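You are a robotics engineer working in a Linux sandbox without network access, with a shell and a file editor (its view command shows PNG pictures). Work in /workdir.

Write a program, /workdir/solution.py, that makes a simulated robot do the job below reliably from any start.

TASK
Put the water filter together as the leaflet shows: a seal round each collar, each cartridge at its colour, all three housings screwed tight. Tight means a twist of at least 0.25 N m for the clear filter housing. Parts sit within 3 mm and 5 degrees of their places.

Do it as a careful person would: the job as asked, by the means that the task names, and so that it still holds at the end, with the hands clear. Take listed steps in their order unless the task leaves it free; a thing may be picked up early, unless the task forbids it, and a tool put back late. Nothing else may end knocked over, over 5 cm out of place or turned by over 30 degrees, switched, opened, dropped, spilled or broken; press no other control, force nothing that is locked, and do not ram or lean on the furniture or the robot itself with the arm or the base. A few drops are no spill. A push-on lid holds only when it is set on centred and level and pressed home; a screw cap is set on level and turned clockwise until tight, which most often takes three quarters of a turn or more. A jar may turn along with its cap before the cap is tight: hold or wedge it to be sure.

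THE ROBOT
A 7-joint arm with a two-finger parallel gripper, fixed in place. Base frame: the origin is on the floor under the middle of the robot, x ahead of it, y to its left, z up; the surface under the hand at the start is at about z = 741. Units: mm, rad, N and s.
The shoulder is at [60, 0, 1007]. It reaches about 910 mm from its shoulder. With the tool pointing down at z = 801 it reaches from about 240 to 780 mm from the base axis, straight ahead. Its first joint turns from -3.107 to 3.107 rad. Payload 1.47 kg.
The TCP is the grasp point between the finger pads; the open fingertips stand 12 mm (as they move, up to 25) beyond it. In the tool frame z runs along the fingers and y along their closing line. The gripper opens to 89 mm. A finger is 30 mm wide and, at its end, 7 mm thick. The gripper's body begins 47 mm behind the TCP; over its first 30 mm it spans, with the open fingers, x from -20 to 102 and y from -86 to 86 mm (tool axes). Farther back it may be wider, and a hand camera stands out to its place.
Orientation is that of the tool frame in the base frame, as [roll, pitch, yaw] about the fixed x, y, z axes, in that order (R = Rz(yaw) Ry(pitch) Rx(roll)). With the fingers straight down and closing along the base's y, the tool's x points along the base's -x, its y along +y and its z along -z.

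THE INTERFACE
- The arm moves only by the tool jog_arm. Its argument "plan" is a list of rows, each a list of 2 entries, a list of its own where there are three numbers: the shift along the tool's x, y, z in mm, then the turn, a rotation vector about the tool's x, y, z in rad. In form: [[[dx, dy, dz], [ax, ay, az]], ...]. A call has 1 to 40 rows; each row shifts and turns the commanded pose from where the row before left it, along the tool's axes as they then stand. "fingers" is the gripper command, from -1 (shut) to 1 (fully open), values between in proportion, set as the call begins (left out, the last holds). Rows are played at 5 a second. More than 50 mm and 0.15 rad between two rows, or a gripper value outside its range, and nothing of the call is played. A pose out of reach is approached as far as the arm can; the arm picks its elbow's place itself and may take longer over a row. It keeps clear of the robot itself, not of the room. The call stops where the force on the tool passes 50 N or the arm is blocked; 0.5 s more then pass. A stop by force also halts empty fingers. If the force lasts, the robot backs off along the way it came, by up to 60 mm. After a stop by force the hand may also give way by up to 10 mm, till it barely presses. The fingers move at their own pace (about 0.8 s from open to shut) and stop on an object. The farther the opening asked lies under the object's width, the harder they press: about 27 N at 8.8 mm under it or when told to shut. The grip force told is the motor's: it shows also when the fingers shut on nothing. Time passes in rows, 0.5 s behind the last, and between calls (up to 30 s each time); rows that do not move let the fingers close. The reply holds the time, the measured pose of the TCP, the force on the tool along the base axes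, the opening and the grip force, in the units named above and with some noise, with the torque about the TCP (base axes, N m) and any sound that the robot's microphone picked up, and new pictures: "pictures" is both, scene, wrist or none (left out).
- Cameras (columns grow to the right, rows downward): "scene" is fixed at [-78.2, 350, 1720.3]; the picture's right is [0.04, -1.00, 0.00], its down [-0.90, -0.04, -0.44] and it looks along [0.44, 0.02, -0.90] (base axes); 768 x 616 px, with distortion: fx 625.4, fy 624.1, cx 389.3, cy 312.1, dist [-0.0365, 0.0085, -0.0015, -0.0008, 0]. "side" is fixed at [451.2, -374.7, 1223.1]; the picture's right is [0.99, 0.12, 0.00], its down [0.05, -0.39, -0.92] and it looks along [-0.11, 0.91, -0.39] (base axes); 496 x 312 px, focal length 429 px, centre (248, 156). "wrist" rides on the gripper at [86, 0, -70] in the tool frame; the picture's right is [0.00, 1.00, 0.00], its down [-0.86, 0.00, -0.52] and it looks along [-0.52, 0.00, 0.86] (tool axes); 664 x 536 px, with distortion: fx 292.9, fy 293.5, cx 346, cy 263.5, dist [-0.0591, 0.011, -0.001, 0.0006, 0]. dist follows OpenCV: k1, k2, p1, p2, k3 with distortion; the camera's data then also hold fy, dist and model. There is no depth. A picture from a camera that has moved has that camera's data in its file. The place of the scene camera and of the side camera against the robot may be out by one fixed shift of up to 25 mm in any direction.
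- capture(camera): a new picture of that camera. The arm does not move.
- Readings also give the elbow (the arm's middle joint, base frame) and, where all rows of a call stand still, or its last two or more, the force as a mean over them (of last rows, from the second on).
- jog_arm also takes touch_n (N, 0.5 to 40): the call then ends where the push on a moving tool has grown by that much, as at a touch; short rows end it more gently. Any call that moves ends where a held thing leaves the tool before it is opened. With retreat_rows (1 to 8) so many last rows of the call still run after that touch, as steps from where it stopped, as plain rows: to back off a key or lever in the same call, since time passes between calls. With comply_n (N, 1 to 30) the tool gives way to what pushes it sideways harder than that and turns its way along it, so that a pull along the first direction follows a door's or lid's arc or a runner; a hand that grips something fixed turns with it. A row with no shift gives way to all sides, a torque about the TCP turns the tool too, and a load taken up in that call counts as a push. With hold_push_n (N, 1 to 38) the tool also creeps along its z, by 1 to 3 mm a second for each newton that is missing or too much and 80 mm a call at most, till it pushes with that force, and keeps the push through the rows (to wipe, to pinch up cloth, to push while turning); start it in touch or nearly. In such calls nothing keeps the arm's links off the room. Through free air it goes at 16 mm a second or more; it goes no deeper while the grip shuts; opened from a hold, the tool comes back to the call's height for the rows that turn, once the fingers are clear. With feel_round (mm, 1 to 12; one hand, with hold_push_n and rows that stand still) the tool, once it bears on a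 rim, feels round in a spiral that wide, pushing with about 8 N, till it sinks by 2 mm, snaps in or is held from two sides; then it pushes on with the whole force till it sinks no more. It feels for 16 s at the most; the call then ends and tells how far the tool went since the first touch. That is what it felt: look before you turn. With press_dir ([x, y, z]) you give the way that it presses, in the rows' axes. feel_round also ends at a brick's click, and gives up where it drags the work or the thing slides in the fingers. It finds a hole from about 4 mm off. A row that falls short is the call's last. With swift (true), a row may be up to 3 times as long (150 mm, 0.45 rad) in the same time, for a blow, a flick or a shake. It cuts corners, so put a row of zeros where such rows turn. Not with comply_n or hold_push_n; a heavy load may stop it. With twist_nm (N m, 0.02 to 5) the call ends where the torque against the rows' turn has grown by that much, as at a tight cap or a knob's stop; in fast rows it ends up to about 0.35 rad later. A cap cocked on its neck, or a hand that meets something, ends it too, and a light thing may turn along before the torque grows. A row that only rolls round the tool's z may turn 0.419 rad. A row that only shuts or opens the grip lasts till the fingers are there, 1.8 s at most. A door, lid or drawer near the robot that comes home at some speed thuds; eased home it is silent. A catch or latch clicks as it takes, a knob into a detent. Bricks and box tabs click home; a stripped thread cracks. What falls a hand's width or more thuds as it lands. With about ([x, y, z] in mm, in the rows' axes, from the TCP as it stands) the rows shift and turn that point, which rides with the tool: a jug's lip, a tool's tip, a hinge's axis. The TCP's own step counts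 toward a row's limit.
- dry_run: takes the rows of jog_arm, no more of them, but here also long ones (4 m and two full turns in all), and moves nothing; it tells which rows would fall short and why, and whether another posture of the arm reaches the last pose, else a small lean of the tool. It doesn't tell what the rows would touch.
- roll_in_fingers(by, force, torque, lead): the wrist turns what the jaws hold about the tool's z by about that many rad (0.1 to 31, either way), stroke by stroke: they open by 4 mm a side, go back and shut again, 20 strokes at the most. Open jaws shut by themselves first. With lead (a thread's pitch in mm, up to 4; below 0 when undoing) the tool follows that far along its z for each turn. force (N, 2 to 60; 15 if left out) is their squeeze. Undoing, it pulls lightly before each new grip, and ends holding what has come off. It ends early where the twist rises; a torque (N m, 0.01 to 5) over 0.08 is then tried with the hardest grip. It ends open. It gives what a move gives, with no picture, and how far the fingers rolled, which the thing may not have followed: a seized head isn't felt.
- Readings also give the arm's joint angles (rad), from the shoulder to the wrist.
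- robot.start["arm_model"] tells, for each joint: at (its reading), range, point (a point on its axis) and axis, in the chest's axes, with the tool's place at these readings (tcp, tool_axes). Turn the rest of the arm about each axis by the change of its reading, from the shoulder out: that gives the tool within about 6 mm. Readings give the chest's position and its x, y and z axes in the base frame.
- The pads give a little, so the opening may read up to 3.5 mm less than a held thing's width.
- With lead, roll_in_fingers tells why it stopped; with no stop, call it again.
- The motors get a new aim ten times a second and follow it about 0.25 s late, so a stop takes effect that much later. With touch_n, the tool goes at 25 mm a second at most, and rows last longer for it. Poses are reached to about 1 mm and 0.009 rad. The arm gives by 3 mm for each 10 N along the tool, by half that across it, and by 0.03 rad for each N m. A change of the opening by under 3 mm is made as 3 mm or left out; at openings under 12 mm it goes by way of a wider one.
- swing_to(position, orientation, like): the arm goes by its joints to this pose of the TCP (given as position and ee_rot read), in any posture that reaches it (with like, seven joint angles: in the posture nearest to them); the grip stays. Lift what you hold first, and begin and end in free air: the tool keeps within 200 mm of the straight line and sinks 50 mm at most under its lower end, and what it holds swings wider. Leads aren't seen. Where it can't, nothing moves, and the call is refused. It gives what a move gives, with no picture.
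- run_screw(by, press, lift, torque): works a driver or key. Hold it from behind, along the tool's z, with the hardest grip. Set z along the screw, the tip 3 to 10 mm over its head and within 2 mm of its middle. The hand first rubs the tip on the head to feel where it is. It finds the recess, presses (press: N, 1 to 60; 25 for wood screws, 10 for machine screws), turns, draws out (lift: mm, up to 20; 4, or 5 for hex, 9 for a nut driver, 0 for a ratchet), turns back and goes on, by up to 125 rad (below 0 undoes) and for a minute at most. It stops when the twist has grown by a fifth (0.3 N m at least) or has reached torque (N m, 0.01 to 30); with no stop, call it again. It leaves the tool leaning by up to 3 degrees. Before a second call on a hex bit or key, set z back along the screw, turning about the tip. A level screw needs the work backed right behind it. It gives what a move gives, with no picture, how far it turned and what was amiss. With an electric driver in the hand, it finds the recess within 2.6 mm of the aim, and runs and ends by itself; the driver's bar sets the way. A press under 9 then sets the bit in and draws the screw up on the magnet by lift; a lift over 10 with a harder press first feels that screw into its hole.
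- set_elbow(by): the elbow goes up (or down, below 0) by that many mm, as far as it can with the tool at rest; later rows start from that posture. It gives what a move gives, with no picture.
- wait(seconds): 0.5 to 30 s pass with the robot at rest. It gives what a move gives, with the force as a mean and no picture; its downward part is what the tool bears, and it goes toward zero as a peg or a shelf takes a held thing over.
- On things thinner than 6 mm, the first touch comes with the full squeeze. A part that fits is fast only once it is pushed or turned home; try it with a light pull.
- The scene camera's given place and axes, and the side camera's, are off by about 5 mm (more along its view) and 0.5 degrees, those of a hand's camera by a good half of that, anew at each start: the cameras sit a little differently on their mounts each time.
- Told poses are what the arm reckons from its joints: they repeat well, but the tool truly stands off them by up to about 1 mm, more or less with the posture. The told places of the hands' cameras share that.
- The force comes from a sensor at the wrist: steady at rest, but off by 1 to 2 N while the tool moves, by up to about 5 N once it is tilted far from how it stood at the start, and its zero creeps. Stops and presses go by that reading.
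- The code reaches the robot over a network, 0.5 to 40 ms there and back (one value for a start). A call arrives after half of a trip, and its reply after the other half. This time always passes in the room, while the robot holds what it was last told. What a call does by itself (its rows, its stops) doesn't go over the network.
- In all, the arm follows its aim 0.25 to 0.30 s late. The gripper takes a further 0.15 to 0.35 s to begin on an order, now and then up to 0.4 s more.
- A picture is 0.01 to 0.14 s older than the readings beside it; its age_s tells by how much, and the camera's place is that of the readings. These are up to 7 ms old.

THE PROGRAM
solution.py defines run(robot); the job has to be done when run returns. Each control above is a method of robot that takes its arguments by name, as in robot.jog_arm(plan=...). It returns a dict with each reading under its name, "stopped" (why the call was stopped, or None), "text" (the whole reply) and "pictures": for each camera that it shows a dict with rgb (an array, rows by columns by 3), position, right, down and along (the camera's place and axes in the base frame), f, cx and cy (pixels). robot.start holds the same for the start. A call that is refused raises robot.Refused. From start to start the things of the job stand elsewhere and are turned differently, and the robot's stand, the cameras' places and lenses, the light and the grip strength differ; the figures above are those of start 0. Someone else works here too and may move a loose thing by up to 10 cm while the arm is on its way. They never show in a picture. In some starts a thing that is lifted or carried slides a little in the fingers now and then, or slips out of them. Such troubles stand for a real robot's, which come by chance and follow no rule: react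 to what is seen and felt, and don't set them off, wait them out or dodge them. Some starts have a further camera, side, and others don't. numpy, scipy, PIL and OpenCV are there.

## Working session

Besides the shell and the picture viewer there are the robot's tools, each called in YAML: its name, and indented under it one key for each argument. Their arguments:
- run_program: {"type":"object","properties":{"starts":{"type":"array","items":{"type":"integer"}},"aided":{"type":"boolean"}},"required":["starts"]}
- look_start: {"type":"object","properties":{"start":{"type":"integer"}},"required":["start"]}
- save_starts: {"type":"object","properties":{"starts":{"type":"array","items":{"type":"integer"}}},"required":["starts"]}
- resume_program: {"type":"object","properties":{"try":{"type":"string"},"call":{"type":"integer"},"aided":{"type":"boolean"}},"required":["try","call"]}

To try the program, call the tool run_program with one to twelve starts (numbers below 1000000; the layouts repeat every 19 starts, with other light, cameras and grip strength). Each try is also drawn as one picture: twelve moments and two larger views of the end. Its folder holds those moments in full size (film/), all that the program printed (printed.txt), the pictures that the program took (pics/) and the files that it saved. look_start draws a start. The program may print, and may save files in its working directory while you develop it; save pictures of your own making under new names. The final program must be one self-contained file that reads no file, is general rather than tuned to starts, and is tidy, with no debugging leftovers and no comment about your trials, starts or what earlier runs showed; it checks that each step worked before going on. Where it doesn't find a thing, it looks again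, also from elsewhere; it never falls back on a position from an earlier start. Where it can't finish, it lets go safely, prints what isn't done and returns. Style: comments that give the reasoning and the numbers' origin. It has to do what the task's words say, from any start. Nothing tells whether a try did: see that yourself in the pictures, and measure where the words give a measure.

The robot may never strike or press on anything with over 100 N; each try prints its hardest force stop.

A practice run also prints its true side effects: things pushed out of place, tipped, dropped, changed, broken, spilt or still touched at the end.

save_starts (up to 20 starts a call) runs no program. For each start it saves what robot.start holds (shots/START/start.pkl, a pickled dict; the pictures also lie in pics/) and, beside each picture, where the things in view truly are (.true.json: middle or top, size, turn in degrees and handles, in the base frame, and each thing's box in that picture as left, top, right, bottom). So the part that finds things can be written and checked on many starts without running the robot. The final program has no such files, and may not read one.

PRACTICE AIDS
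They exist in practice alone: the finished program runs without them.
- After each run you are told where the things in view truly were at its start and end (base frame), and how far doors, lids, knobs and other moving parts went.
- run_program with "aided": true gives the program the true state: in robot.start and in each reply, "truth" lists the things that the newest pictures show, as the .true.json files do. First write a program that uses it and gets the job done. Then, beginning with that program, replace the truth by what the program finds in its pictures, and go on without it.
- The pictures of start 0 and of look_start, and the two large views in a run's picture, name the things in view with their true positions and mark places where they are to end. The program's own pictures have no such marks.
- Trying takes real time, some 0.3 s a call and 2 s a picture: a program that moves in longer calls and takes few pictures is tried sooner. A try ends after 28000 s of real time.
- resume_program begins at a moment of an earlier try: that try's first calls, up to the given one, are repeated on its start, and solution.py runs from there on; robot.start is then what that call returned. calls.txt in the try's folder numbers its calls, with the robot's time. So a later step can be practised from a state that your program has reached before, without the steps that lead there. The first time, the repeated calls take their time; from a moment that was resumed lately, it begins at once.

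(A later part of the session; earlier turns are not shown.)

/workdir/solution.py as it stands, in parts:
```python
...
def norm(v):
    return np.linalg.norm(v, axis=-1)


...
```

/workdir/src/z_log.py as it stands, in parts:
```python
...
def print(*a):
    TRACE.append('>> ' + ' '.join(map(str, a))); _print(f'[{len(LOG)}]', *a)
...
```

```bash
cd /workdir; sed -n 480,1000p src/e_job.py
```

```text
                if not upright and kind in COLOURS:
                    part.axis = -part.axis
                    upright = self.pick_lying(part, to_stand=True)
                held = upright or self.pick_lying(part, to_stand=False)
                if not held and self.push_clear(part):
                    continue
            elif kind in COLOURS:
                if self.pick_standing(part, lift=100):
                    return
                held = upright = False
            else:
                if self.grasp(part, *self.cap_grasps(part), np.zeros(6), CAP_OPENING, CAP_FLATS, 50, 30):
                    return
                held = upright = self.pick_standing(part, lift=50)
            if not held:
                raise Trouble(f'the {part.name} is out of reach')
            if not (self.set_down(upright) or part.lying and upright and self.set_down(False)):
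                raise Trouble(f'there is no place to set the {part.name} down')
        raise Trouble(f'the {name_of(kind)} does not stay upright')

    # Fitting ----------------------------------------------------------------------------------
    def upright_tool(self, angles):
        """The tool's axes with the held part upright, turned about the vertical by these angles."""
        return rotation(UP, angles) @ shortest_turn(self.arm.R @ self.arm.held.axis, UP) @ self.arm.R

    def carry_to_collar(self, stations, cost, opening, low=False):
        """Bring the held part over a collar by the best of the ways, and return that way's number.

        A low way keeps clear of the known things only, not of all that the map may hold.
        """
        way = self.arm.go_best(stations, cost, opening, self.things(self.clutter), passed=[] if low else [self.clutter])
        if way is None:
            raise Trouble('the collar is out of reach')
        self.look_past_part()
        return way

    def look_past_part(self):
        """See whether the held part has slid, and whether the base is still in its place."""
        arm, view = self.arm, self.picture()
        if self.base is not self.doubted and not base_in_place(view, self.base, self.fitted):
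            self.doubted = self.base
            raise Trouble('the filter base is not seen where it was')
        arm.held = spot_in_hand(view, arm.held.moved(*arm.pose), *arm.pose).seen_from(*arm.pose)

    def lower_onto(self, collar, start, seat, depth):
        """Lower the held part's foot on a collar's axis, slowly from one height to `depth` under another.

        If it catches above that seat, look again and try a little to the sides, first along the
        tool's x, where the fingers do not centre it.
        """
        arm = self.arm
        x, y, hover = unit(level(arm.R[:, 0])), unit(level(arm.R[:, 1])), arm.aim[0][2]
        for aside in (0 * x, 2.5 * x, -2.5 * x, 2.5 * y, -2.5 * y, 5 * x, -5 * x):
            target = self.base.collar(collar, start) + aside
            if not arm.feel(target - arm.R @ arm.held.foot, step=5):
                arm.trim(arm.held.foot, target)
                arm.feel(arm.aim[0] - (start - seat + depth) * UP, force=3.5, step=2)
            if arm.held.moved(*arm.pose).foot[2] < self.table.z + seat:
                return
            arm.move(level(arm.aim[0]) + hover * UP, step=8)
            self.look_past_part()
        raise Trouble(f'the {arm.held.name} does not go on')

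    def fit_seal(self, collar):
        arm = self.arm
        seal = self.find('seal', self.base.collar(collar))
        nearest, offset = self.base.nearest_collar(seal.centre)
        if norm(offset) < SEAL_RADIUS - 5:      # it has fallen over a spigot
            if (nearest, 'seal') not in self.fitted:
                return self.settle_seal(seal, nearest)
            self.inspect(nearest, 'seal')
            if (nearest, 'seal') not in self.fitted:
                raise Trouble(f'the seal on collar {nearest + 1} no longer sits right')
        self.pick_seal(seal)
        over = self.base.collar(collar, SPIGOT_TOP + 15)
        R = self.upright_tool(turns(36))
        p = over - R @ arm.held.centre
        # A seal that falls far may roll off like a hoop, so it is carried low. Within 200 mm of the
        # base there is no room for a dish in between; what the map holds there is the flat rest.
        self.carry_to_collar([(p + 20 * UP, R), (p, R)], np.zeros(36), 15, low=self.base.distance(seal.centre) < 200)
        if arm.held.moved(*arm.pose).tilt > np.radians(8):
            R = self.upright_tool(turns(36))
            arm.go_best([(over + 10 * UP - R @ arm.held.centre, R)], abs(wrap(turns(36))), 15, self.things(self.clutter))
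        arm.trim(arm.held.centre, over)
        self.let_seal_go()

    def let_seal_go(self):
        """Land the inner finger on the collar's rim. Let go there, the seal drops round the collar.

        The pinch can wedge it onto that finger, so the fingers are shut again to feel that it is gone.
        If it is not, it is drawn sideways against the spigot, 19.5 mm off, which levers it free.
        """
        arm = self.arm
        for aside in (0, 23, -25, 27):
            arm.feel(arm.aim[0] - 25 * UP, force=2, step=1.5)
            arm.release(15)
            p, R = arm.aim
            if aside:
                arm.move(p + 2 * UP)
                arm.feel(p + 2 * UP + aside * R[:, 0], force=3, step=2)
            arm.move(level(arm.aim[0]) + (p[2] + 18) * UP, step=10)
            arm.set_opening(0)
            if arm.opening < 2:
                return arm.move(p + 50 * UP, step=10)
            arm.move(p + 18 * UP)
        raise Trouble('the seal sticks to the finger')

    def settle_seal(self, seal, collar):
        """Bring down a seal that has caught on its collar.

        It leans, with its low side on the deck. Pushed up to the collar there, it clears the rim
        on the other side and drops. One that is stuck higher up is wiped down to the deck first.
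        """
        arm = self.arm
        if seal.centre[2] - SEAL_RADIUS * np.sin(seal.tilt) > self.table.z + DECK + 2 * SEAL_CORD:
            self.straddle(collar, bearing(seal.axis), 2 * COLLAR_RADIUS + 4, without=seal)
        else:
            offset = level(seal.centre - self.base.collar(collar))
            low_side = unit(offset + SEAL_RADIUS * level(seal.axis))
            # The pushing finger starts 4 mm outside the seal, the other 5 mm behind the collar.
            push = offset @ low_side + seal.radius * np.cos(seal.tilt) + 4 - (COLLAR_RADIUS + SEAL_CORD)
            side = self.straddle(collar, bearing(low_side), 2 * COLLAR_RADIUS + 9 + push, (push - 1) / 2, seal)
            arm.move(arm.aim[0] + 0.8 * UP)
            arm.feel(arm.aim[0] - (push + 2) * side, force=2.5, step=1)
            arm.move(arm.aim[0] + 1.5 * side)
        arm.move(arm.aim[0] + 50 * UP, step=10)
        self.inspect(collar, 'seal')

    def fit_cartridge(self, collar):
        arm = self.arm
        self.fetch(COLOURS[collar])
        opening = 2 * CARTRIDGE_RADIUS + 15
        R = self.upright_tool(turns(36))
        p = self.base.collar(collar, DECK) - R @ arm.held.foot
        self.carry_to_collar([(p + 75 * UP, R), (p, R), (p - 50 * R[:, :, 2], R)], np.zeros(36), opening)
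        arm.move(arm.aim[0], self.upright_tool(0.0))
        # It slides over the spigot without force; 7 mm under the collar's rim, it can only be inside.
        self.lower_onto(collar, SPIGOT_TOP + 10, COLLAR_TOP - 7, depth=18)
        arm.release(opening)
        arm.move(arm.aim[0] - 50 * arm.R[:, 2], step=10)

    def fit_housing(self, collar):
        if (collar, 'housing') in self.fitted:
            self.take_cap_again(collar)
        else:
            self.set_housing_on(collar)
        self.screw(collar)

    def set_housing_on(self, collar):
        arm = self.arm
        self.fetch('housing')
        # The mouth has to pass over the cartridge. If the arm does not reach that high so far out,
        # the housing goes on leaning towards the robot, for which its bore leaves 11 mm of play.
        top = DECK + CARTRIDGE_LENGTH
        angle, lean = combinations(turns(24), np.radians([0, 3, 6]))
        upright = self.upright_tool(angle)
        leaning = rotation(np.cross(arm.outward(self.base.collar(collar)), UP), lean) @ upright
        stations = [(self.base.collar(collar, height) - R @ arm.held.foot, R)
                    for height, R in [(top + 22, leaning), (SPIGOT_TOP + 5, upright)]]
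        R = upright[self.carry_to_collar(stations, 10 * lean, CAP_OPENING)]
        self.lower_onto(collar, top + 10, top - 10, depth=5)
        low = self.base.collar(collar, SPIGOT_TOP + 5)
        if arm.feel(low - R @ arm.held.foot, R, step=5):
            raise Trouble('the housing caught on the cartridge')
        arm.trim(arm.held.foot, low)
        if not arm.feel(arm.aim[0] - 28 * UP, force=5, step=1.5):
            raise Trouble('the housing did not meet the collar')
        self.fitted[collar, 'housing'] = arm.held.moved(*arm.pose)
        arm.held = None
        if arm.p[2] - self.table.z > THREAD_START + CAP_GRIP + 2.5:     # it has slid: take it lower
            arm.set_opening(CAP_OPENING)
            self.grip_cap(self.base.collar(collar, THREAD_START + CAP_GRIP))

    def take_cap_again(self, collar):
        housing = self.fitted[collar, 'housing']
        p, R = self.cap_grasps(housing)
        way = self.arm.go_best([(p + 40 * UP, R), (p, R)], np.zeros(6), CAP_OPENING, self.things(housing), [housing])
        if way is None:
            raise Trouble('the housing on the collar is out of reach')
        self.arm.set_opening(CAP_OPENING)
        self.grip_cap(p[way])

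    def grip_cap(self, p):
        """Go down over the hexagon of a housing that stands on its collar, and shut on it."""
        arm = self.arm
        arm.trim(np.zeros(3), level(p) + UP * arm.p[2])
        arm.feel(arm.aim[0] + UP * (p[2] - arm.p[2]), step=3)
        arm.set_opening(0)
        if abs(arm.opening - CAP_FLATS) > 6.5:
            raise Trouble('the fingers missed the hexagon')

    def screw(self, collar):
        """Turn the gripped housing clockwise, stroke by stroke, until the wrist feels it tight.

        The thread has a pitch of 3 mm, so it takes about 2.7 turns down to the seal. A stroke goes
        as far as the last joint does; a light push lets the hand follow the thread.
        """
        arm = self.arm
        step = 0.14
        for _ in range(8):
            rows = int(np.clip((arm.kinematics.high[6] - 0.3 - arm.q[6]) / step, 1, 40))
            stopped = arm.jog([[[0, 0, 0], [0, 0, step]]] * rows, hold_push_n=5, twist_nm=0.3)
            if stopped and arm.p[2] - self.table.z > THREAD_END + CAP_GRIP + 4.5:
                # Stiff while still so far over the seal, it is cocked: undo the stroke.
                rows = int(np.clip((arm.q[6] - arm.kinematics.low[6] - 0.3) / step, 1, 40))
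                arm.jog([[[0, 0, 0], [0, 0, -step]]] * rows, hold_push_n=2, twist_nm=0.8)
                raise Trouble('the housing jams on the thread')
            tight = stopped and self.tighten()
            on_corners = arm.opening > CAP_FLATS + 3.5
            arm.release(CAP_OPENING)
            arm.aim = arm.pose
            height = min(arm.p[2] - self.table.z, THREAD_START + 3 + CAP_GRIP)
            p, angle = self.base.collar(collar, height), bearing(arm.R[:, 0])
            if tight:
                self.tight.add(collar)
                return arm.move(p + 30 * UP, step=10)
            # Come back, clear of the shoulder, to another pair of the hexagon's flats.
            room = arm.q[6] - arm.kinematics.low[6] - 0.2
            back = room - (room + on_corners * np.pi / 6) % (np.pi / 3)
            if arm.play([(p + 8 * UP, pointing_down(angle + back * share)) for share in np.linspace(0, 1, 40)]):
                raise Trouble('the hand was stopped while it turned back')
            arm.aim = arm.pose      # the push had taken the commanded pose some millimetres deeper
            self.grip_cap(p)
        raise Trouble('the housing does not get tight')

    def tighten(self):
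        """Turn on in small steps until the twist, read at rest, shows the housing tight.

        The wrist gives 0.03 rad for each N m, so a step adds 0.2 N m at the most.
        """
        for _ in range(25):
            if (twist := self.arm.reply['torque'][2]) > TIGHT:
                print(f'The housing is tight at {twist:.2f} N m.')
                return True
            self.arm.jog([[[0, 0, 0], [0, 0, 0.006]], STILL])
        return False

    # The whole ---------------------------------------------------------------------------------
    def recover(self):
        """Get the hand empty and clear after a step that failed."""
        arm = self.arm
        arm.aim = arm.pose
        if arm.held:
            part = arm.held.moved(*arm.pose)
            _, offset = self.base.nearest_collar(part.foot)
            # A housing that is already over its cartridge cannot fall: it is simply let go.
            if not (part.kind == 'housing' and norm(offset) < 8 and part.foot[2] < self.table.z + CARTRIDGE_LENGTH):
                with suppress(Trouble):
                    arm.move(arm.p + 20 * UP, step=10)
                    if self.set_down(upright=not part.lying):
                        return
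        with suppress(Trouble):
            if arm.held:
                arm.feel(level(arm.p) + UP * self.table.z, step=3)
        arm.release(min(FULL_OPENING, arm.opening + 16))
        with suppress(Trouble):
            if arm.p[2] < self.table.z + THREAD_START + CAP_GRIP + 30:
                arm.back_off(60)

    def open_steps(self):
        """What is still to do, in the leaflet's order: all seals, all cartridges, all housings."""
        steps = [step for kinds in (['seal'] * 3, COLOURS, ['housing'] * 3) for step in enumerate(kinds)]
        return [(collar, kind) for collar, kind in steps
                if (collar, kind) not in self.fitted or kind == 'housing' and collar not in self.tight]

    def attempt(self, collar, kind):
        """Try once to fit a part, and look at the result."""
        try:
            if abs(self.arm.q[2]) > 0.9:
                self.rise()
            {'seal': self.fit_seal, 'housing': self.fit_housing}.get(kind, self.fit_cartridge)(collar)
        except (Trouble, self.robot.Refused) as trouble:
            print(f'Collar {collar + 1}, {name_of(kind)}: {trouble}.')
            self.recover()
        with suppress(Trouble):
            part = self.inspect(collar, kind)
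            if (collar, kind) in self.fitted:
                self.doubted = None
            elif part:
                print(f'Collar {collar + 1}: the {part.name} does not sit right.')
                self.arm.lost = part

    def prepare(self):
        for _ in range(3):
            try:
                self.find_base()
                return self.survey()
            except Trouble as trouble:
                print(f'Looking again: {trouble}.')
                self.recover()
        raise Trouble('the filter base could not be located')

    def run(self):
        try:
            self.prepare()
            attempts = Counter()
            # A part that has slipped may take several tries; one that is nowhere on the table is gone.
            while self.open_steps() and attempts[self.open_steps()[0]] < 14 and self.vain_searches < 4:
                attempts[self.open_steps()[0]] += 1
                self.attempt(*self.open_steps()[0])
        except (Trouble, self.robot.Refused) as trouble:
            print(f'Giving up: {trouble}.')
            self.recover()
        with suppress(Trouble, self.robot.Refused):
            self.rise()
        missing = [f'{name_of(kind)} on collar {collar + 1}' for collar, kind in self.open_steps()]
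        print('Not done: ' + ', '.join(missing) + '.' if missing else 'The filter is put together and tight.')


def run(robot):
    Job(robot).run()
```

run_program:
  starts: [148,149,150,151,152,153,154,155,156,157]

```text
start 148: the program ran to its end; ended at 917 s after 485 calls; force stops 0; side effects: none; picture: runs/062_start148/film.png
truly, at the start (base frame, mm): water filter base middle [533.0, 431.0, 809.0], turned -38.0 degrees; red seal ring middle [290.0, 333.0, 760.0], turned -35.0 degrees; white filter cartridge middle [506.0, 283.0, 801.0], turned -39.0 degrees; red seal ring middle [359.0, 284.0, 760.0], turned -35.0 degrees; black filter cartridge middle [555.0, 154.0, 801.0], turned -157.0 degrees; red seal ring middle [429.0, 236.0, 760.0], turned -35.0 degrees; orange filter cartridge middle [726.0, 299.0, 801.0], turned -31.0 degrees; clear filter housing middle [172.0, 496.0, 775.0], turned 42.0 degrees; clear filter housing middle [239.0, 437.0, 775.0], turned 43.0 degrees; clear filter housing middle [299.0, 603.0, 775.0], turned 178.0 degrees; seal rest middle [359.0, 284.0, 752.0], turned -35.0 degrees
truly, at the end (base frame, mm): water filter base middle [533.0, 431.0, 809.0], turned -38.0 degrees; red seal ring middle [449.0, 498.0, 786.0], turned -45.0 degrees; white filter cartridge middle [449.0, 498.0, 839.0], turned -9.0 degrees; red seal ring middle [516.0, 446.0, 786.0], turned -35.0 degrees; black filter cartridge middle [516.0, 445.0, 839.0], turned -117.0 degrees; red seal ring middle [582.0, 393.0, 786.0], turned -29.0 degrees; orange filter cartridge middle [583.0, 393.0, 839.0], turned -21.0 degrees; clear filter housing middle [516.0, 445.0, 857.0], turned 146.0 degrees; clear filter housing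 middle [449.0, 498.0, 857.0], turned -3.0 degrees; clear filter housing middle [582.0, 393.0, 857.0], turned -59.0 degrees; seal rest middle [359.0, 284.0, 752.0], turned -35.0 degrees
The housing is tight at 0.53 N m.
The housing is tight at 0.52 N m.
The housing is tight at 0.45 N m.
The filter is put together and tight.

start 149: the program ran to its end; ended at 919 s after 496 calls; force stops 0; side effects: none; picture: runs/062_start149/film.png
truly, at the start (base frame, mm): water filter base middle [497.0, 469.0, 806.0], turned -30.0 degrees; red seal ring middle [344.0, 406.0, 757.0], turned -46.0 degrees; white filter cartridge middle [711.0, 241.0, 798.0], turned 98.0 degrees; red seal ring middle [403.0, 345.0, 757.0], turned -46.0 degrees; black filter cartridge middle [562.0, 232.0, 798.0], turned -146.0 degrees; red seal ring middle [462.0, 284.0, 757.0], turned -46.0 degrees; orange filter cartridge middle [761.0, 309.0, 798.0], turned -58.0 degrees; clear filter housing middle [221.0, 464.0, 772.0], turned -86.0 degrees; clear filter housing middle [224.0, 622.0, 772.0], turned -70.0 degrees; clear filter housing middle [321.0, 695.0, 772.0], turned -122.0 degrees
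truly, at the end (base frame, mm): water filter base middle [497.0, 469.0, 806.0], turned -30.0 degrees; red seal ring middle [404.0, 523.0, 783.0], turned -44.0 degrees; white filter cartridge middle [403.0, 523.0, 836.0], turned 138.0 degrees; red seal ring middle [477.0, 480.0, 783.0], turned -45.0 degrees; black filter cartridge middle [477.0, 481.0, 836.0], turned -116.0 degrees; red seal ring middle [551.0, 438.0, 783.0], turned -36.0 degrees; orange filter cartridge middle [552.0, 438.0, 836.0], turned -58.0 degrees; clear filter housing middle [404.0, 523.0, 854.0], turned -46.0 degrees; clear filter housing middle [478.0, 481.0, 854.0], turned 58.0 degrees; clear filter housing middle [551.0, 438.0, 854.0], turned 112.0 degrees; seal rest middle [403.0, 345.0, 749.0], turned -46.0 degrees
The housing is tight at 0.45 N m.
The housing is tight at 0.54 N m.
The housing is tight at 0.46 N m.
The filter is put together and tight.

start 150: the program ran to its end; ended at 877 s after 471 calls; force stops 0; side effects: none; picture: runs/062_start150/film.png
truly, at the start (base frame, mm): water filter base middle [487.0, -125.0, 813.0], turned -89.0 degrees; red seal ring middle [328.0, -58.0, 764.0], turned -78.0 degrees; white filter cartridge middle [391.0, -376.0, 805.0], turned -15.0 degrees; red seal ring middle [345.0, -141.0, 764.0], turned -78.0 degrees; black filter cartridge middle [307.0, -328.0, 805.0], turned 59.0 degrees; red seal ring middle [363.0, -224.0, 764.0], turned -78.0 degrees; orange filter cartridge middle [515.0, -388.0, 805.0], turned 175.0 degrees; clear filter housing middle [345.0, 221.0, 779.0], turned 73.0 degrees; clear filter housing middle [487.0, 185.0, 779.0], turned 104.0 degrees; clear filter housing middle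 [591.0, 190.0, 819.0], turned -105.0 degrees; seal rest middle [345.0, -141.0, 756.0], turned -78.0 degrees
truly, at the end (base frame, mm): water filter base middle [486.0, -125.0, 813.0], turned -89.0 degrees; red seal ring middle [485.0, -18.0, 790.0], turned -83.0 degrees; white filter cartridge middle [485.0, -18.0, 843.0], turned 35.0 degrees; red seal ring middle [486.0, -101.0, 790.0], turned -90.0 degrees; black filter cartridge middle [486.0, -103.0, 843.0], turned 99.0 degrees; red seal ring middle [486.0, -187.0, 790.0], turned -66.0 degrees; orange filter cartridge middle [488.0, -188.0, 843.0], turned -126.0 degrees; clear filter housing middle [486.0, -102.0, 861.0], turned -121.0 degrees; clear filter housing middle [487.0, -187.0, 861.0], turned -75.0 degrees; clear filter housing middle [485.0, -17.0, 861.0], turned 40.0 degrees; seal rest middle [346.0, -141.0, 756.0], turned -78.0 degrees; water filter leaflet middle [736.0, -28.0, 882.0], turned -95.0 degrees
Looking elsewhere: the filter base is not in view.
The housing is tight at 0.66 N m.
The housing is tight at 0.52 N m.
The housing is tight at 0.54 N m.
The filter is put together and tight.

start 151: the program ran to its end; ended at 964 s after 522 calls; force stops 0; side effects: none; picture: runs/062_start151/film.png
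truly, at the start (base frame, mm): water filter base middle [406.0, 543.0, 807.0], turned -26.0 degrees; red seal ring middle [272.0, 403.0, 758.0], turned -37.0 degrees; white filter cartridge middle [647.0, 335.0, 799.0], turned 88.0 degrees; red seal ring middle [340.0, 352.0, 758.0], turned -37.0 degrees; black filter cartridge middle [519.0, 332.0, 799.0], turned -45.0 degrees; red seal ring middle [408.0, 301.0, 758.0], turned -37.0 degrees; orange filter cartridge middle [664.0, 427.0, 799.0], turned 62.0 degrees; clear filter housing middle [121.0, 469.0, 773.0], turned -79.0 degrees; clear filter housing middle [128.0, 602.0, 773.0], turned 150.0 degrees; clear filter housing middle [161.0, 792.0, 773.0], turned -128.0 degrees; seal rest middle [340.0, 352.0, 750.0], turned -37.0 degrees
truly, at the end (base frame, mm): water filter base middle [407.0, 543.0, 807.0], turned -26.0 degrees; red seal ring middle [310.0, 590.0, 784.0], turned -32.0 degrees; white filter cartridge middle [310.0, 589.0, 837.0], turned 137.0 degrees; red seal ring middle [387.0, 553.0, 784.0], turned -36.0 degrees; black filter cartridge middle [387.0, 553.0, 837.0], turned 15.0 degrees; red seal ring middle [462.0, 515.0, 784.0], turned -26.0 degrees; orange filter cartridge middle [463.0, 517.0, 837.0], turned 52.0 degrees; clear filter housing middle [310.0, 589.0, 855.0], turned -41.0 degrees; clear filter housing middle [386.0, 553.0, 855.0], turned 9.0 degrees; clear filter housing middle [463.0, 516.0, 855.0], turned 76.0 degrees; seal rest middle [340.0, 352.0, 750.0], turned -37.0 degrees
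The housing is tight at 0.54 N m.
The housing is tight at 0.90 N m.
Collar 3, housing: the housing is not where it was seen.
The housing is tight at 0.62 N m.
The filter is put together and tight.

start 152: the program ran to its end; ended at 1004 s after 542 calls; force stops 0; side effects: none; picture: runs/062_start152/film.png
truly, at the start (base frame, mm): water filter base middle [307.0, 471.0, 799.0], turned 132.0 degrees; red seal ring middle [216.0, 355.0, 750.0], turned -49.0 degrees; white filter cartridge middle [521.0, 290.0, 791.0], turned 131.0 degrees; red seal ring middle [272.0, 291.0, 750.0], turned -49.0 degrees; black filter cartridge middle [426.0, 170.0, 791.0], turned 50.0 degrees; red seal ring middle [329.0, 227.0, 750.0], turned -49.0 degrees; orange filter cartridge middle [612.0, 319.0, 791.0], turned 16.0 degrees; clear filter housing middle [52.0, 481.0, 765.0], turned -75.0 degrees; clear filter housing middle [93.0, 644.0, 765.0], turned -5.0 degrees; clear filter housing middle [156.0, 718.0, 806.0], turned -64.0 degrees; water filter leaflet middle [466.0, 598.0, 869.0], turned -48.0 degrees; seal rest middle [272.0, 291.0, 742.0], turned -49.0 degrees
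truly, at the end (base frame, mm): water filter base middle [307.0, 471.0, 799.0], turned 132.0 degrees; red seal ring middle [323.0, 455.0, 776.0], turned -58.0 degrees; white filter cartridge middle [380.0, 391.0, 829.0], turned 151.0 degrees; red seal ring middle [378.0, 390.0, 776.0], turned -48.0 degrees; black filter cartridge middle [322.0, 455.0, 829.0], turned 80.0 degrees; red seal ring middle [266.0, 518.0, 776.0], turned -18.0 degrees; orange filter cartridge middle [266.0, 517.0, 829.0], turned 56.0 degrees; clear filter housing middle [322.0, 454.0, 848.0], turned -57.0 degrees; clear filter housing middle [266.0, 518.0, 848.0], turned -97.0 degrees; clear filter housing middle [379.0, 391.0, 848.0], turned 108.0 degrees; seal rest middle [272.0, 291.0, 742.0], turned -49.0 degrees
Collar 1, housing: the housing left the fingers.
The housing is tight at 0.45 N m.
The housing is tight at 0.43 N m.
The housing is tight at 0.44 N m.
The filter is put together and tight.

start 153: the program ran to its end; ended at 939 s after 505 calls; force stops 0; side effects: none; picture: runs/062_start153/film.png
truly, at the start (base frame, mm): water filter base middle [508.0, 231.0, 799.0], turned 138.0 degrees; red seal ring middle [353.0, 170.0, 750.0], turned -53.0 degrees; white filter cartridge middle [655.0, 10.0, 791.0], turned 133.0 degrees; red seal ring middle [405.0, 102.0, 750.0], turned -53.0 degrees; black filter cartridge middle [542.0, -72.0, 791.0], turned -33.0 degrees; red seal ring middle [456.0, 35.0, 750.0], turned -53.0 degrees; orange filter cartridge middle [738.0, 88.0, 791.0], turned 94.0 degrees; clear filter housing middle [193.0, 313.0, 765.0], turned 11.0 degrees; clear filter housing middle [275.0, 387.0, 765.0], turned -30.0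 degrees; clear filter housing middle [380.0, 593.0, 765.0], turned -106.0 degrees; seal rest middle [405.0, 102.0, 742.0], turned -53.0 degrees
truly, at the end (base frame, mm): water filter base middle [507.0, 231.0, 799.0], turned 138.0 degrees; red seal ring middle [460.0, 272.0, 776.0], turned 158.0 degrees; white filter cartridge middle [588.0, 160.0, 829.0], turned 153.0 degrees; red seal ring middle [524.0, 217.0, 776.0], turned -42.0 degrees; black filter cartridge middle [524.0, 216.0, 829.0], turned 7.0 degrees; red seal ring middle [588.0, 159.0, 776.0], turned -46.0 degrees; orange filter cartridge middle [461.0, 273.0, 829.0], turned 124.0 degrees; clear filter housing middle [587.0, 159.0, 848.0], turned -55.0 degrees; clear filter housing middle [524.0, 216.0, 848.0], turned -18.0 degrees; clear filter housing middle [461.0, 273.0, 848.0], turned 78.0 degrees; seal rest middle [405.0, 102.0, 742.0], turned -53.0 degrees; water filter leaflet middle [633.0, 398.0, 869.0], turned -52.0 degrees
The housing is tight at 0.54 N m.
The housing is tight at 0.43 N m.
The housing is tight at 0.44 N m.
The filter is put together and tight.

start 154: the program ran to its end; ended at 1082 s after 584 calls; force stops 0; side effects: none; picture: runs/062_start154/film.png
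truly, at the start (base frame, mm): water filter base middle [442.0, 482.0, 801.0], turned -40.0 degrees; red seal ring middle [234.0, 420.0, 752.0], turned -27.0 degrees; white filter cartridge middle [589.0, 307.0, 793.0], turned 50.0 degrees; red seal ring middle [309.0, 381.0, 752.0], turned -27.0 degrees; black filter cartridge middle [474.0, 294.0, 793.0], turned 34.0 degrees; red seal ring middle [385.0, 342.0, 752.0], turned -27.0 degrees; orange filter cartridge middle [739.0, 463.0, 793.0], turned 119.0 degrees; clear filter housing middle [85.0, 588.0, 767.0], turned 150.0 degrees; clear filter housing middle [193.0, 603.0, 767.0], turned -88.0 degrees; clear filter housing middle [218.0, 786.0, 767.0], turned 28.0 degrees; seal rest middle [309.0, 381.0, 744.0], turned -27.0 degrees
truly, at the end (base frame, mm): water filter base middle [442.0, 483.0, 801.0], turned -40.0 degrees; red seal ring middle [490.0, 443.0, 778.0], turned -45.0 degrees; white filter cartridge middle [359.0, 551.0, 831.0], turned 90.0 degrees; red seal ring middle [360.0, 552.0, 778.0], turned -27.0 degrees; black filter cartridge middle [424.0, 497.0, 831.0], turned 54.0 degrees; red seal ring middle [424.0, 496.0, 778.0], turned -20.0 degrees; orange filter cartridge middle [489.0, 442.0, 831.0], turned -137.0 degrees; clear filter housing middle [360.0, 552.0, 849.0], turned 34.0 degrees; clear filter housing middle [425.0, 497.0, 849.0], turned -2.0 degrees; clear filter housing middle [490.0, 442.0, 849.0], turned 66.0 degrees; seal rest middle [309.0, 381.0, 744.0], turned -27.0 degrees
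The housing is tight at 0.60 N m.
The housing is tight at 0.54 N m.
Collar 3, housing: the housing is not where it was seen.
Collar 3, housing: the housing left the fingers.
The housing is tight at 0.45 N m.
The filter is put together and tight.

start 155: the program ran to its end; ended at 964 s after 524 calls; force stops 0; side effects: none; picture: runs/062_start155/film.png
truly, at the start (base frame, mm): water filter base middle [582.0, 339.0, 805.0], turned -42.0 degrees; red seal ring middle [398.0, 312.0, 756.0], turned -41.0 degrees; white filter cartridge middle [728.0, 98.0, 797.0], turned -151.0 degrees; red seal ring middle [462.0, 256.0, 756.0], turned -41.0 degrees; black filter cartridge middle [647.0, 85.0, 797.0], turned -148.0 degrees; red seal ring middle [526.0, 200.0, 756.0], turned -41.0 degrees; orange filter cartridge middle [820.0, 161.0, 797.0], turned -93.0 degrees; clear filter housing middle [331.0, 431.0, 771.0], turned 42.0 degrees; clear filter housing middle [342.0, 564.0, 771.0], turned 150.0 degrees; clear filter housing middle [453.0, 663.0, 771.0], turned -18.0 degrees
truly, at the end (base frame, mm): water filter base middle [581.0, 339.0, 805.0], turned -42.0 degrees; red seal ring middle [500.0, 411.0, 782.0], turned -39.0 degrees; white filter cartridge middle [501.0, 411.0, 835.0], turned -112.0 degrees; red seal ring middle [565.0, 355.0, 782.0], turned -42.0 degrees; black filter cartridge middle [564.0, 355.0, 835.0], turned -109.0 degrees; red seal ring middle [627.0, 296.0, 782.0], turned -42.0 degrees; orange filter cartridge middle [628.0, 298.0, 835.0], turned -3.0 degrees; clear filter housing middle [501.0, 411.0, 854.0], turned -59.0 degrees; clear filter housing middle [564.0, 354.0, 854.0], turned 0.0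 degrees; clear filter housing middle [628.0, 297.0, 854.0], turned -89.0 degrees; seal rest middle [462.0, 256.0, 748.0], turned -41.0 degrees
The housing is tight at 0.49 N m.
Collar 2, housing: the housing is not where it was seen.
The housing is tight at 0.59 N m.
The housing is tight at 0.44 N m.
The filter is put together and tight.

start 156: the program ran to its end; ended at 910 s after 482 calls; force stops 0; side effects: none; picture: runs/062_start156/film.png
truly, at the start (base frame, mm): water filter base middle [392.0, 469.0, 805.0], turned -43.0 degrees; red seal ring middle [206.0, 352.0, 756.0], turned -27.0 degrees; white filter cartridge middle [548.0, 245.0, 797.0], turned -15.0 degrees; red seal ring middle [281.0, 313.0, 756.0], turned -27.0 degrees; black filter cartridge middle [465.0, 197.0, 797.0], turned -38.0 degrees; red seal ring middle [357.0, 273.0, 756.0], turned -27.0 degrees; orange filter cartridge middle [632.0, 310.0, 797.0], turned -164.0 degrees; clear filter housing middle [52.0, 462.0, 771.0], turned -56.0 degrees; clear filter housing middle [119.0, 541.0, 771.0], turned -39.0 degrees; clear filter housing middle [176.0, 631.0, 771.0], turned 135.0 degrees; seal rest middle [281.0, 313.0, 748.0], turned -27.0 degrees
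truly, at the end (base frame, mm): water filter base middle [392.0, 469.0, 805.0], turned -43.0 degrees; red seal ring middle [314.0, 543.0, 782.0], turned -32.0 degrees; white filter cartridge middle [314.0, 544.0, 835.0], turned 44.0 degrees; red seal ring middle [377.0, 485.0, 782.0], turned -27.0 degrees; black filter cartridge middle [376.0, 484.0, 835.0], turned 163.0 degrees; red seal ring middle [438.0, 427.0, 782.0], turned -17.0 degrees; orange filter cartridge middle [438.0, 427.0, 835.0], turned -155.0 degrees; clear filter housing middle [314.0, 543.0, 854.0], turned -116.0 degrees; clear filter housing middle [376.0, 485.0, 854.0], turned -80.0 degrees; clear filter housing middle [438.0, 426.0, 854.0], turned -3.0 degrees; seal rest middle [281.0, 313.0, 748.0], turned -27.0 degrees
The housing is tight at 0.50 N m.
The housing is tight at 0.52 N m.
The housing is tight at 0.52 N m.
The filter is put together and tight.

start 157: the program ran to its end; ended at 943 s after 515 calls; force stops 0; side effects: none; picture: runs/062_start157/film.png
truly, at the start (base frame, mm): water filter base middle [394.0, 398.0, 808.0], turned -48.0 degrees; red seal ring middle [274.0, 329.0, 759.0], turned -41.0 degrees; white filter cartridge middle [557.0, 213.0, 800.0], turned -51.0 degrees; red seal ring middle [338.0, 273.0, 759.0], turned -41.0 degrees; black filter cartridge middle [457.0, 95.0, 800.0], turned -72.0 degrees; red seal ring middle [402.0, 218.0, 759.0], turned -41.0 degrees; orange filter cartridge middle [664.0, 259.0, 800.0], turned -134.0 degrees; clear filter housing middle [95.0, 483.0, 774.0], turned 123.0 degrees; clear filter housing middle [213.0, 603.0, 774.0], turned -12.0 degrees; clear filter housing middle [231.0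, 743.0, 774.0], turned -155.0 degrees; seal rest middle [338.0, 273.0, 751.0], turned -41.0 degrees
truly, at the end (base frame, mm): water filter base middle [395.0, 398.0, 808.0], turned -48.0 degrees; red seal ring middle [322.0, 477.0, 785.0], turned -31.0 degrees; white filter cartridge middle [323.0, 477.0, 838.0], turned -11.0 degrees; red seal ring middle [379.0, 414.0, 785.0], turned -32.0 degrees; black filter cartridge middle [380.0, 415.0, 838.0], turned -3.0 degrees; red seal ring middle [436.0, 351.0, 785.0], turned -31.0 degrees; orange filter cartridge middle [437.0, 351.0, 838.0], turned -134.0 degrees; clear filter housing middle [322.0, 477.0, 856.0], turned -73.0 degrees; clear filter housing middle [380.0, 414.0, 856.0], turned 28.0 degrees; clear filter housing middle [437.0, 351.0, 856.0], turned 89.0 degrees; seal rest middle [338.0, 273.0, 751.0], turned -41.0 degrees
The housing is tight at 0.54 N m.
The housing is tight at 0.62 N m.
Collar 3, housing: the hand met something on its way to the housing.
The housing is tight at 0.51 N m.
The filter is put together and tight.
```

```bash
cd /workdir; cat chk.py; ls runs/062_start157; python3 chk.py 062
```

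```text
import sys,re,glob,pickle,numpy as np
for d in sorted(glob.glob(f'runs/{sys.argv[1]}_*')):
    t=open(d+'/trace.txt').read().split('\n')
    F=[(np.linalg.norm(eval(m.group(1))),l[:60]) for l in t if (m:=re.search(r' F(\[.*?\])',l))]
    tr=[l[:70] for l in t if l.startswith('!!')]
    print(d,'maxF %.0f %s'%max(F),len(tr),sorted(set(tr)))
calls.txt
film
film.png
pics
printed.txt
solution.pyTraceback (most recent call last):
  File "/workdir/chk.py", line 3, in <module>
    t=open(d+'/trace.txt').read().split('\n')
      ~~~~^^^^^^^^^^^^^^^^
FileNotFoundError: [Errno 2] No such file or directory: 'runs/062_start148/trace.txt'
```

View /workdir/runs/062_start157/film.png

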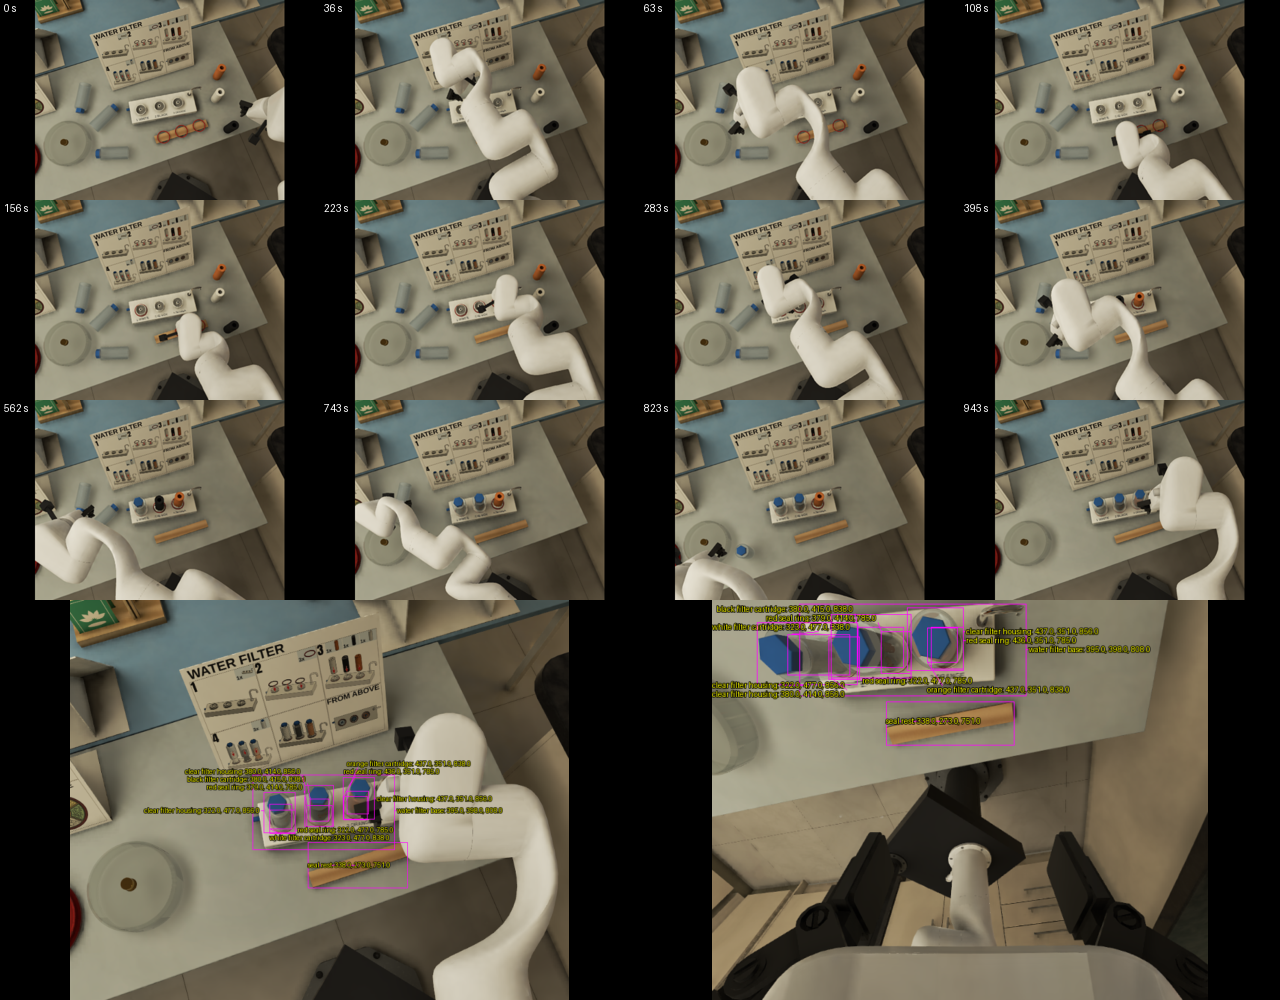

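```bash
cd /workdir; cat > v62.py <<'E'
import numpy as np
# base(x,y,z,deg), rings, cartridges (white, black, orange), housings: copied from the run's reply
D={148:((533,431,809,-38),[(449,498,786),(516,446,786),(582,393,786)],[(449,498,839),(516,445,839),(583,393,839)],[(516,445,857),(449,498,857),(582,393,857)]),
149:((497,469,806,-30),[(404,523,783),(477,480,783),(551,438,783)],[(403,523,836),(477,481,836),(552,438,836)],[(404,523,854),(478,481,854),(551,438,854)]),
150:((486,-125,813,-89),[(485,-18,790),(486,-101,790),(486,-187,790)],[(485,-18,843),(486,-103,843),(488,-188,843)],[(486,-102,861),(487,-187,861),(485,-17,861)]),
151:((407,543,807,-26),[(310,590,784),(387,553,784),(462,515,784)],[(310,589,837),(387,553,837),(463,517,837)],[(310,589,855),(386,553,855),(463,516,855)]),
152:((307,471,799,132),[(323,455,776),(378,390,776),(266,518,776)],[(380,391,829),(322,455,829),(266,517,829)],[(322,454,848),(266,518,848),(379,391,848)]),
153:((507,231,799,138),[(460,272,776),(524,217,776),(588,159,776)],[(588,160,829),(524,216,829),(461,273,829)],[(587,159,848),(524,216,848),(461,273,848)]),
154:((442,483,801,-40),[(490,443,778),(360,552,778),(424,496,778)],[(359,551,831),(424,497,831),(489,442,831)],[(360,552,849),(425,497,849),(490,442,849)]),
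155:((581,339,805,-42),[(500,411,782),(565,355,782),(627,296,782)],[(501,411,835),(564,355,835),(628,298,835)],[(501,411,854),(564,354,854),(628,297,854)]),
156:((392,469,805,-43),[(314,543,782),(377,485,782),(438,427,782)],[(314,544,835),(376,484,835),(438,427,835)],[(314,543,854),(376,485,854),(438,426,854)]),
157:((395,398,808,-48),[(322,477,785),(379,414,785),(436,351,785)],[(323,477,838),(380,415,838),(437,351,838)],[(322,477,856),(380,414,856),(437,351,856)])}
for s,(b,r,c,h) in D.items():
    u=np.array([np.cos(np.radians(b[3])),np.sin(np.radians(b[3]))]); t=b[2]-63
    col=np.array([np.array(b[:2])+u*(-22.4+85*(i-1)) for i in range(3)])
    def off(P):
        d=np.linalg.norm(np.array(P)[:,None,:2]-col,axis=2); return d.argmin(1).tolist(), round(d.min(1).max(),1), sorted({p[2]-t for p in P})
    print(s,'rings',off(r),'carts',off(c),'housings',off(h))
E
python3 v62.py; cmp solution.py runs/062_start157/solution.py && echo same; sed -n 385,440p runs/062_start157/calls.txt | cut -c1-200; ls runs/062_start157/pics | tail -30
```

```text
148 rings ([0, 1, 2], np.float64(1.4), [40]) carts ([0, 1, 2], np.float64(1.1), [93]) housings ([1, 0, 2], np.float64(1.1), [111])
149 rings ([0, 1, 2], np.float64(0.6), [40]) carts ([0, 1, 2], np.float64(1.0), [93]) housings ([0, 1, 2], np.float64(0.9), [111])
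150 rings ([0, 1, 2], np.float64(1.7), [40]) carts ([0, 1, 2], np.float64(1.0), [93]) housings ([1, 2, 0], np.float64(1.1), [111])
151 rings ([0, 1, 2], np.float64(1.4), [40]) carts ([0, 1, 2], np.float64(1.5), [93]) housings ([0, 1, 2], np.float64(1.2), [111])
152 rings ([1, 0, 2], np.float64(1.5), [40]) carts ([0, 1, 2], np.float64(1.2), [93]) housings ([1, 2, 0], np.float64(1.0), [112])
153 rings ([2, 1, 0], np.float64(1.2), [40]) carts ([0, 1, 2], np.float64(1.5), [93]) housings ([0, 1, 2], np.float64(0.5), [112])
154 rings ([2, 0, 1], np.float64(1.6), [40]) carts ([0, 1, 2], np.float64(1.3), [93]) housings ([0, 1, 2], np.float64(0.8), [111])
155 rings ([0, 1, 2], np.float64(1.2), [40]) carts ([0, 1, 2], np.float64(1.1), [93]) housings ([0, 1, 2], np.float64(0.5), [112])
156 rings ([0, 1, 2], np.float64(1.6), [40]) carts ([0, 1, 2], np.float64(1.8), [93]) housings ([0, 1, 2], np.float64(0.9), [112])
157 rings ([0, 1, 2], np.float64(1.4), [40]) carts ([0, 1, 2], np.float64(0.8), [93]) housings ([0, 1, 2], np.float64(1.4), [111])
same
385 656.9 s jog_arm
386 657.8 s jog_arm
387 659.4 s jog_arm
388 667.3 s jog_arm
389 669.1 s jog_arm
390 677.6 s jog_arm
391 678.6 s jog_arm
392 680.1 s jog_arm
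393 688.4 s jog_arm
394 690.4 s jog_arm
395 698.9 s jog_arm
396 699.6 s jog_arm
397 700.4 s jog_arm
398 701.4 s jog_arm
399 702.9 s jog_arm
400 704.9 s jog_arm
401 705.9 s jog_arm
402 706.8 s jog_arm
403 707.8 s jog_arm
404 708.7 s jog_arm
405 709.7 s jog_arm
406 711.0 s jog_arm
407 712.4 s jog_arm
408 713.9 s jog_arm
409 717.9 s jog_arm
410 719.0 s wait
411 719.0 s capture
412 720.4 s jog_arm
413 721.5 s wait
414 721.5 s capture
415 723.5 s jog_arm
416 724.5 s wait
417 724.5 s capture
418 726.5 s jog_arm
419 727.5 s wait
420 727.5 s capture
421 735.3 s jog_arm
422 736.4 s wait
423 736.4 s capture
424 738.0 s jog_arm
425 738.8 s jog_arm
426 742.5 s jog_arm
427 743.9 s jog_arm
428 747.0 s jog_arm
429 753.7 s jog_arm
430 754.7 s wait
431 754.7 s capture
432 756.2 s jog_arm
433 757.2 s wait
434 757.2 s capture
435 760.4 s jog_arm
436 761.4 s wait
437 761.4 s capture
438 764.0 s jog_arm
439 765.1 s wait
440 765.1 s capture
462_wrist.json
462_wrist.png
465_wrist.json
465_wrist.png
468_wrist.json
468_wrist.png
471_wrist.json
471_wrist.png
480_wrist.json
480_wrist.png
483_wrist.json
483_wrist.png
486_wrist.json
486_wrist.png
489_wrist.json
489_wrist.png
492_wrist.json
492_wrist.png
509_wrist.json
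509_wrist.png
513_wrist.json
513_wrist.png
516_wrist.json
516_wrist.png
527_wrist.json
527_wrist.png
564_wrist.json
564_wrist.png
567_wrist.json
567_wrist.png
```

```bash
cd /workdir; python3 - <<'E'
import glob,re
from PIL import Image
calls=[l.split() for l in open('runs/062_start157/calls.txt')]
caps=[int(c[0]) for c in calls if c[-1]=='capture']
pics=sorted(glob.glob('runs/062_start157/pics/*_wrist.png'))
print(len(caps),len(pics))
pics=pics[-len(caps):]
m=dict(zip(caps,pics))
sel=[417,420,423,437,440,caps[caps.index(440)+1]]
print([(k,m[k]) for k in sel])
W,H=664,536
im=Image.new('RGB',(W*3,H*2))
for i,k in enumerate(sel): im.paste(Image.open(m[k]).resize((W,H)),(i%3*W,i//3*H))
im.save('v/m157.png')
E
```

```text
85 86
[(417, 'runs/062_start157/pics/465_wrist.png'), (420, 'runs/062_start157/pics/468_wrist.png'), (423, 'runs/062_start157/pics/471_wrist.png'), (437, 'runs/062_start157/pics/486_wrist.png'), (440, 'runs/062_start157/pics/489_wrist.png'), (443, 'runs/062_start157/pics/492_wrist.png')]
```

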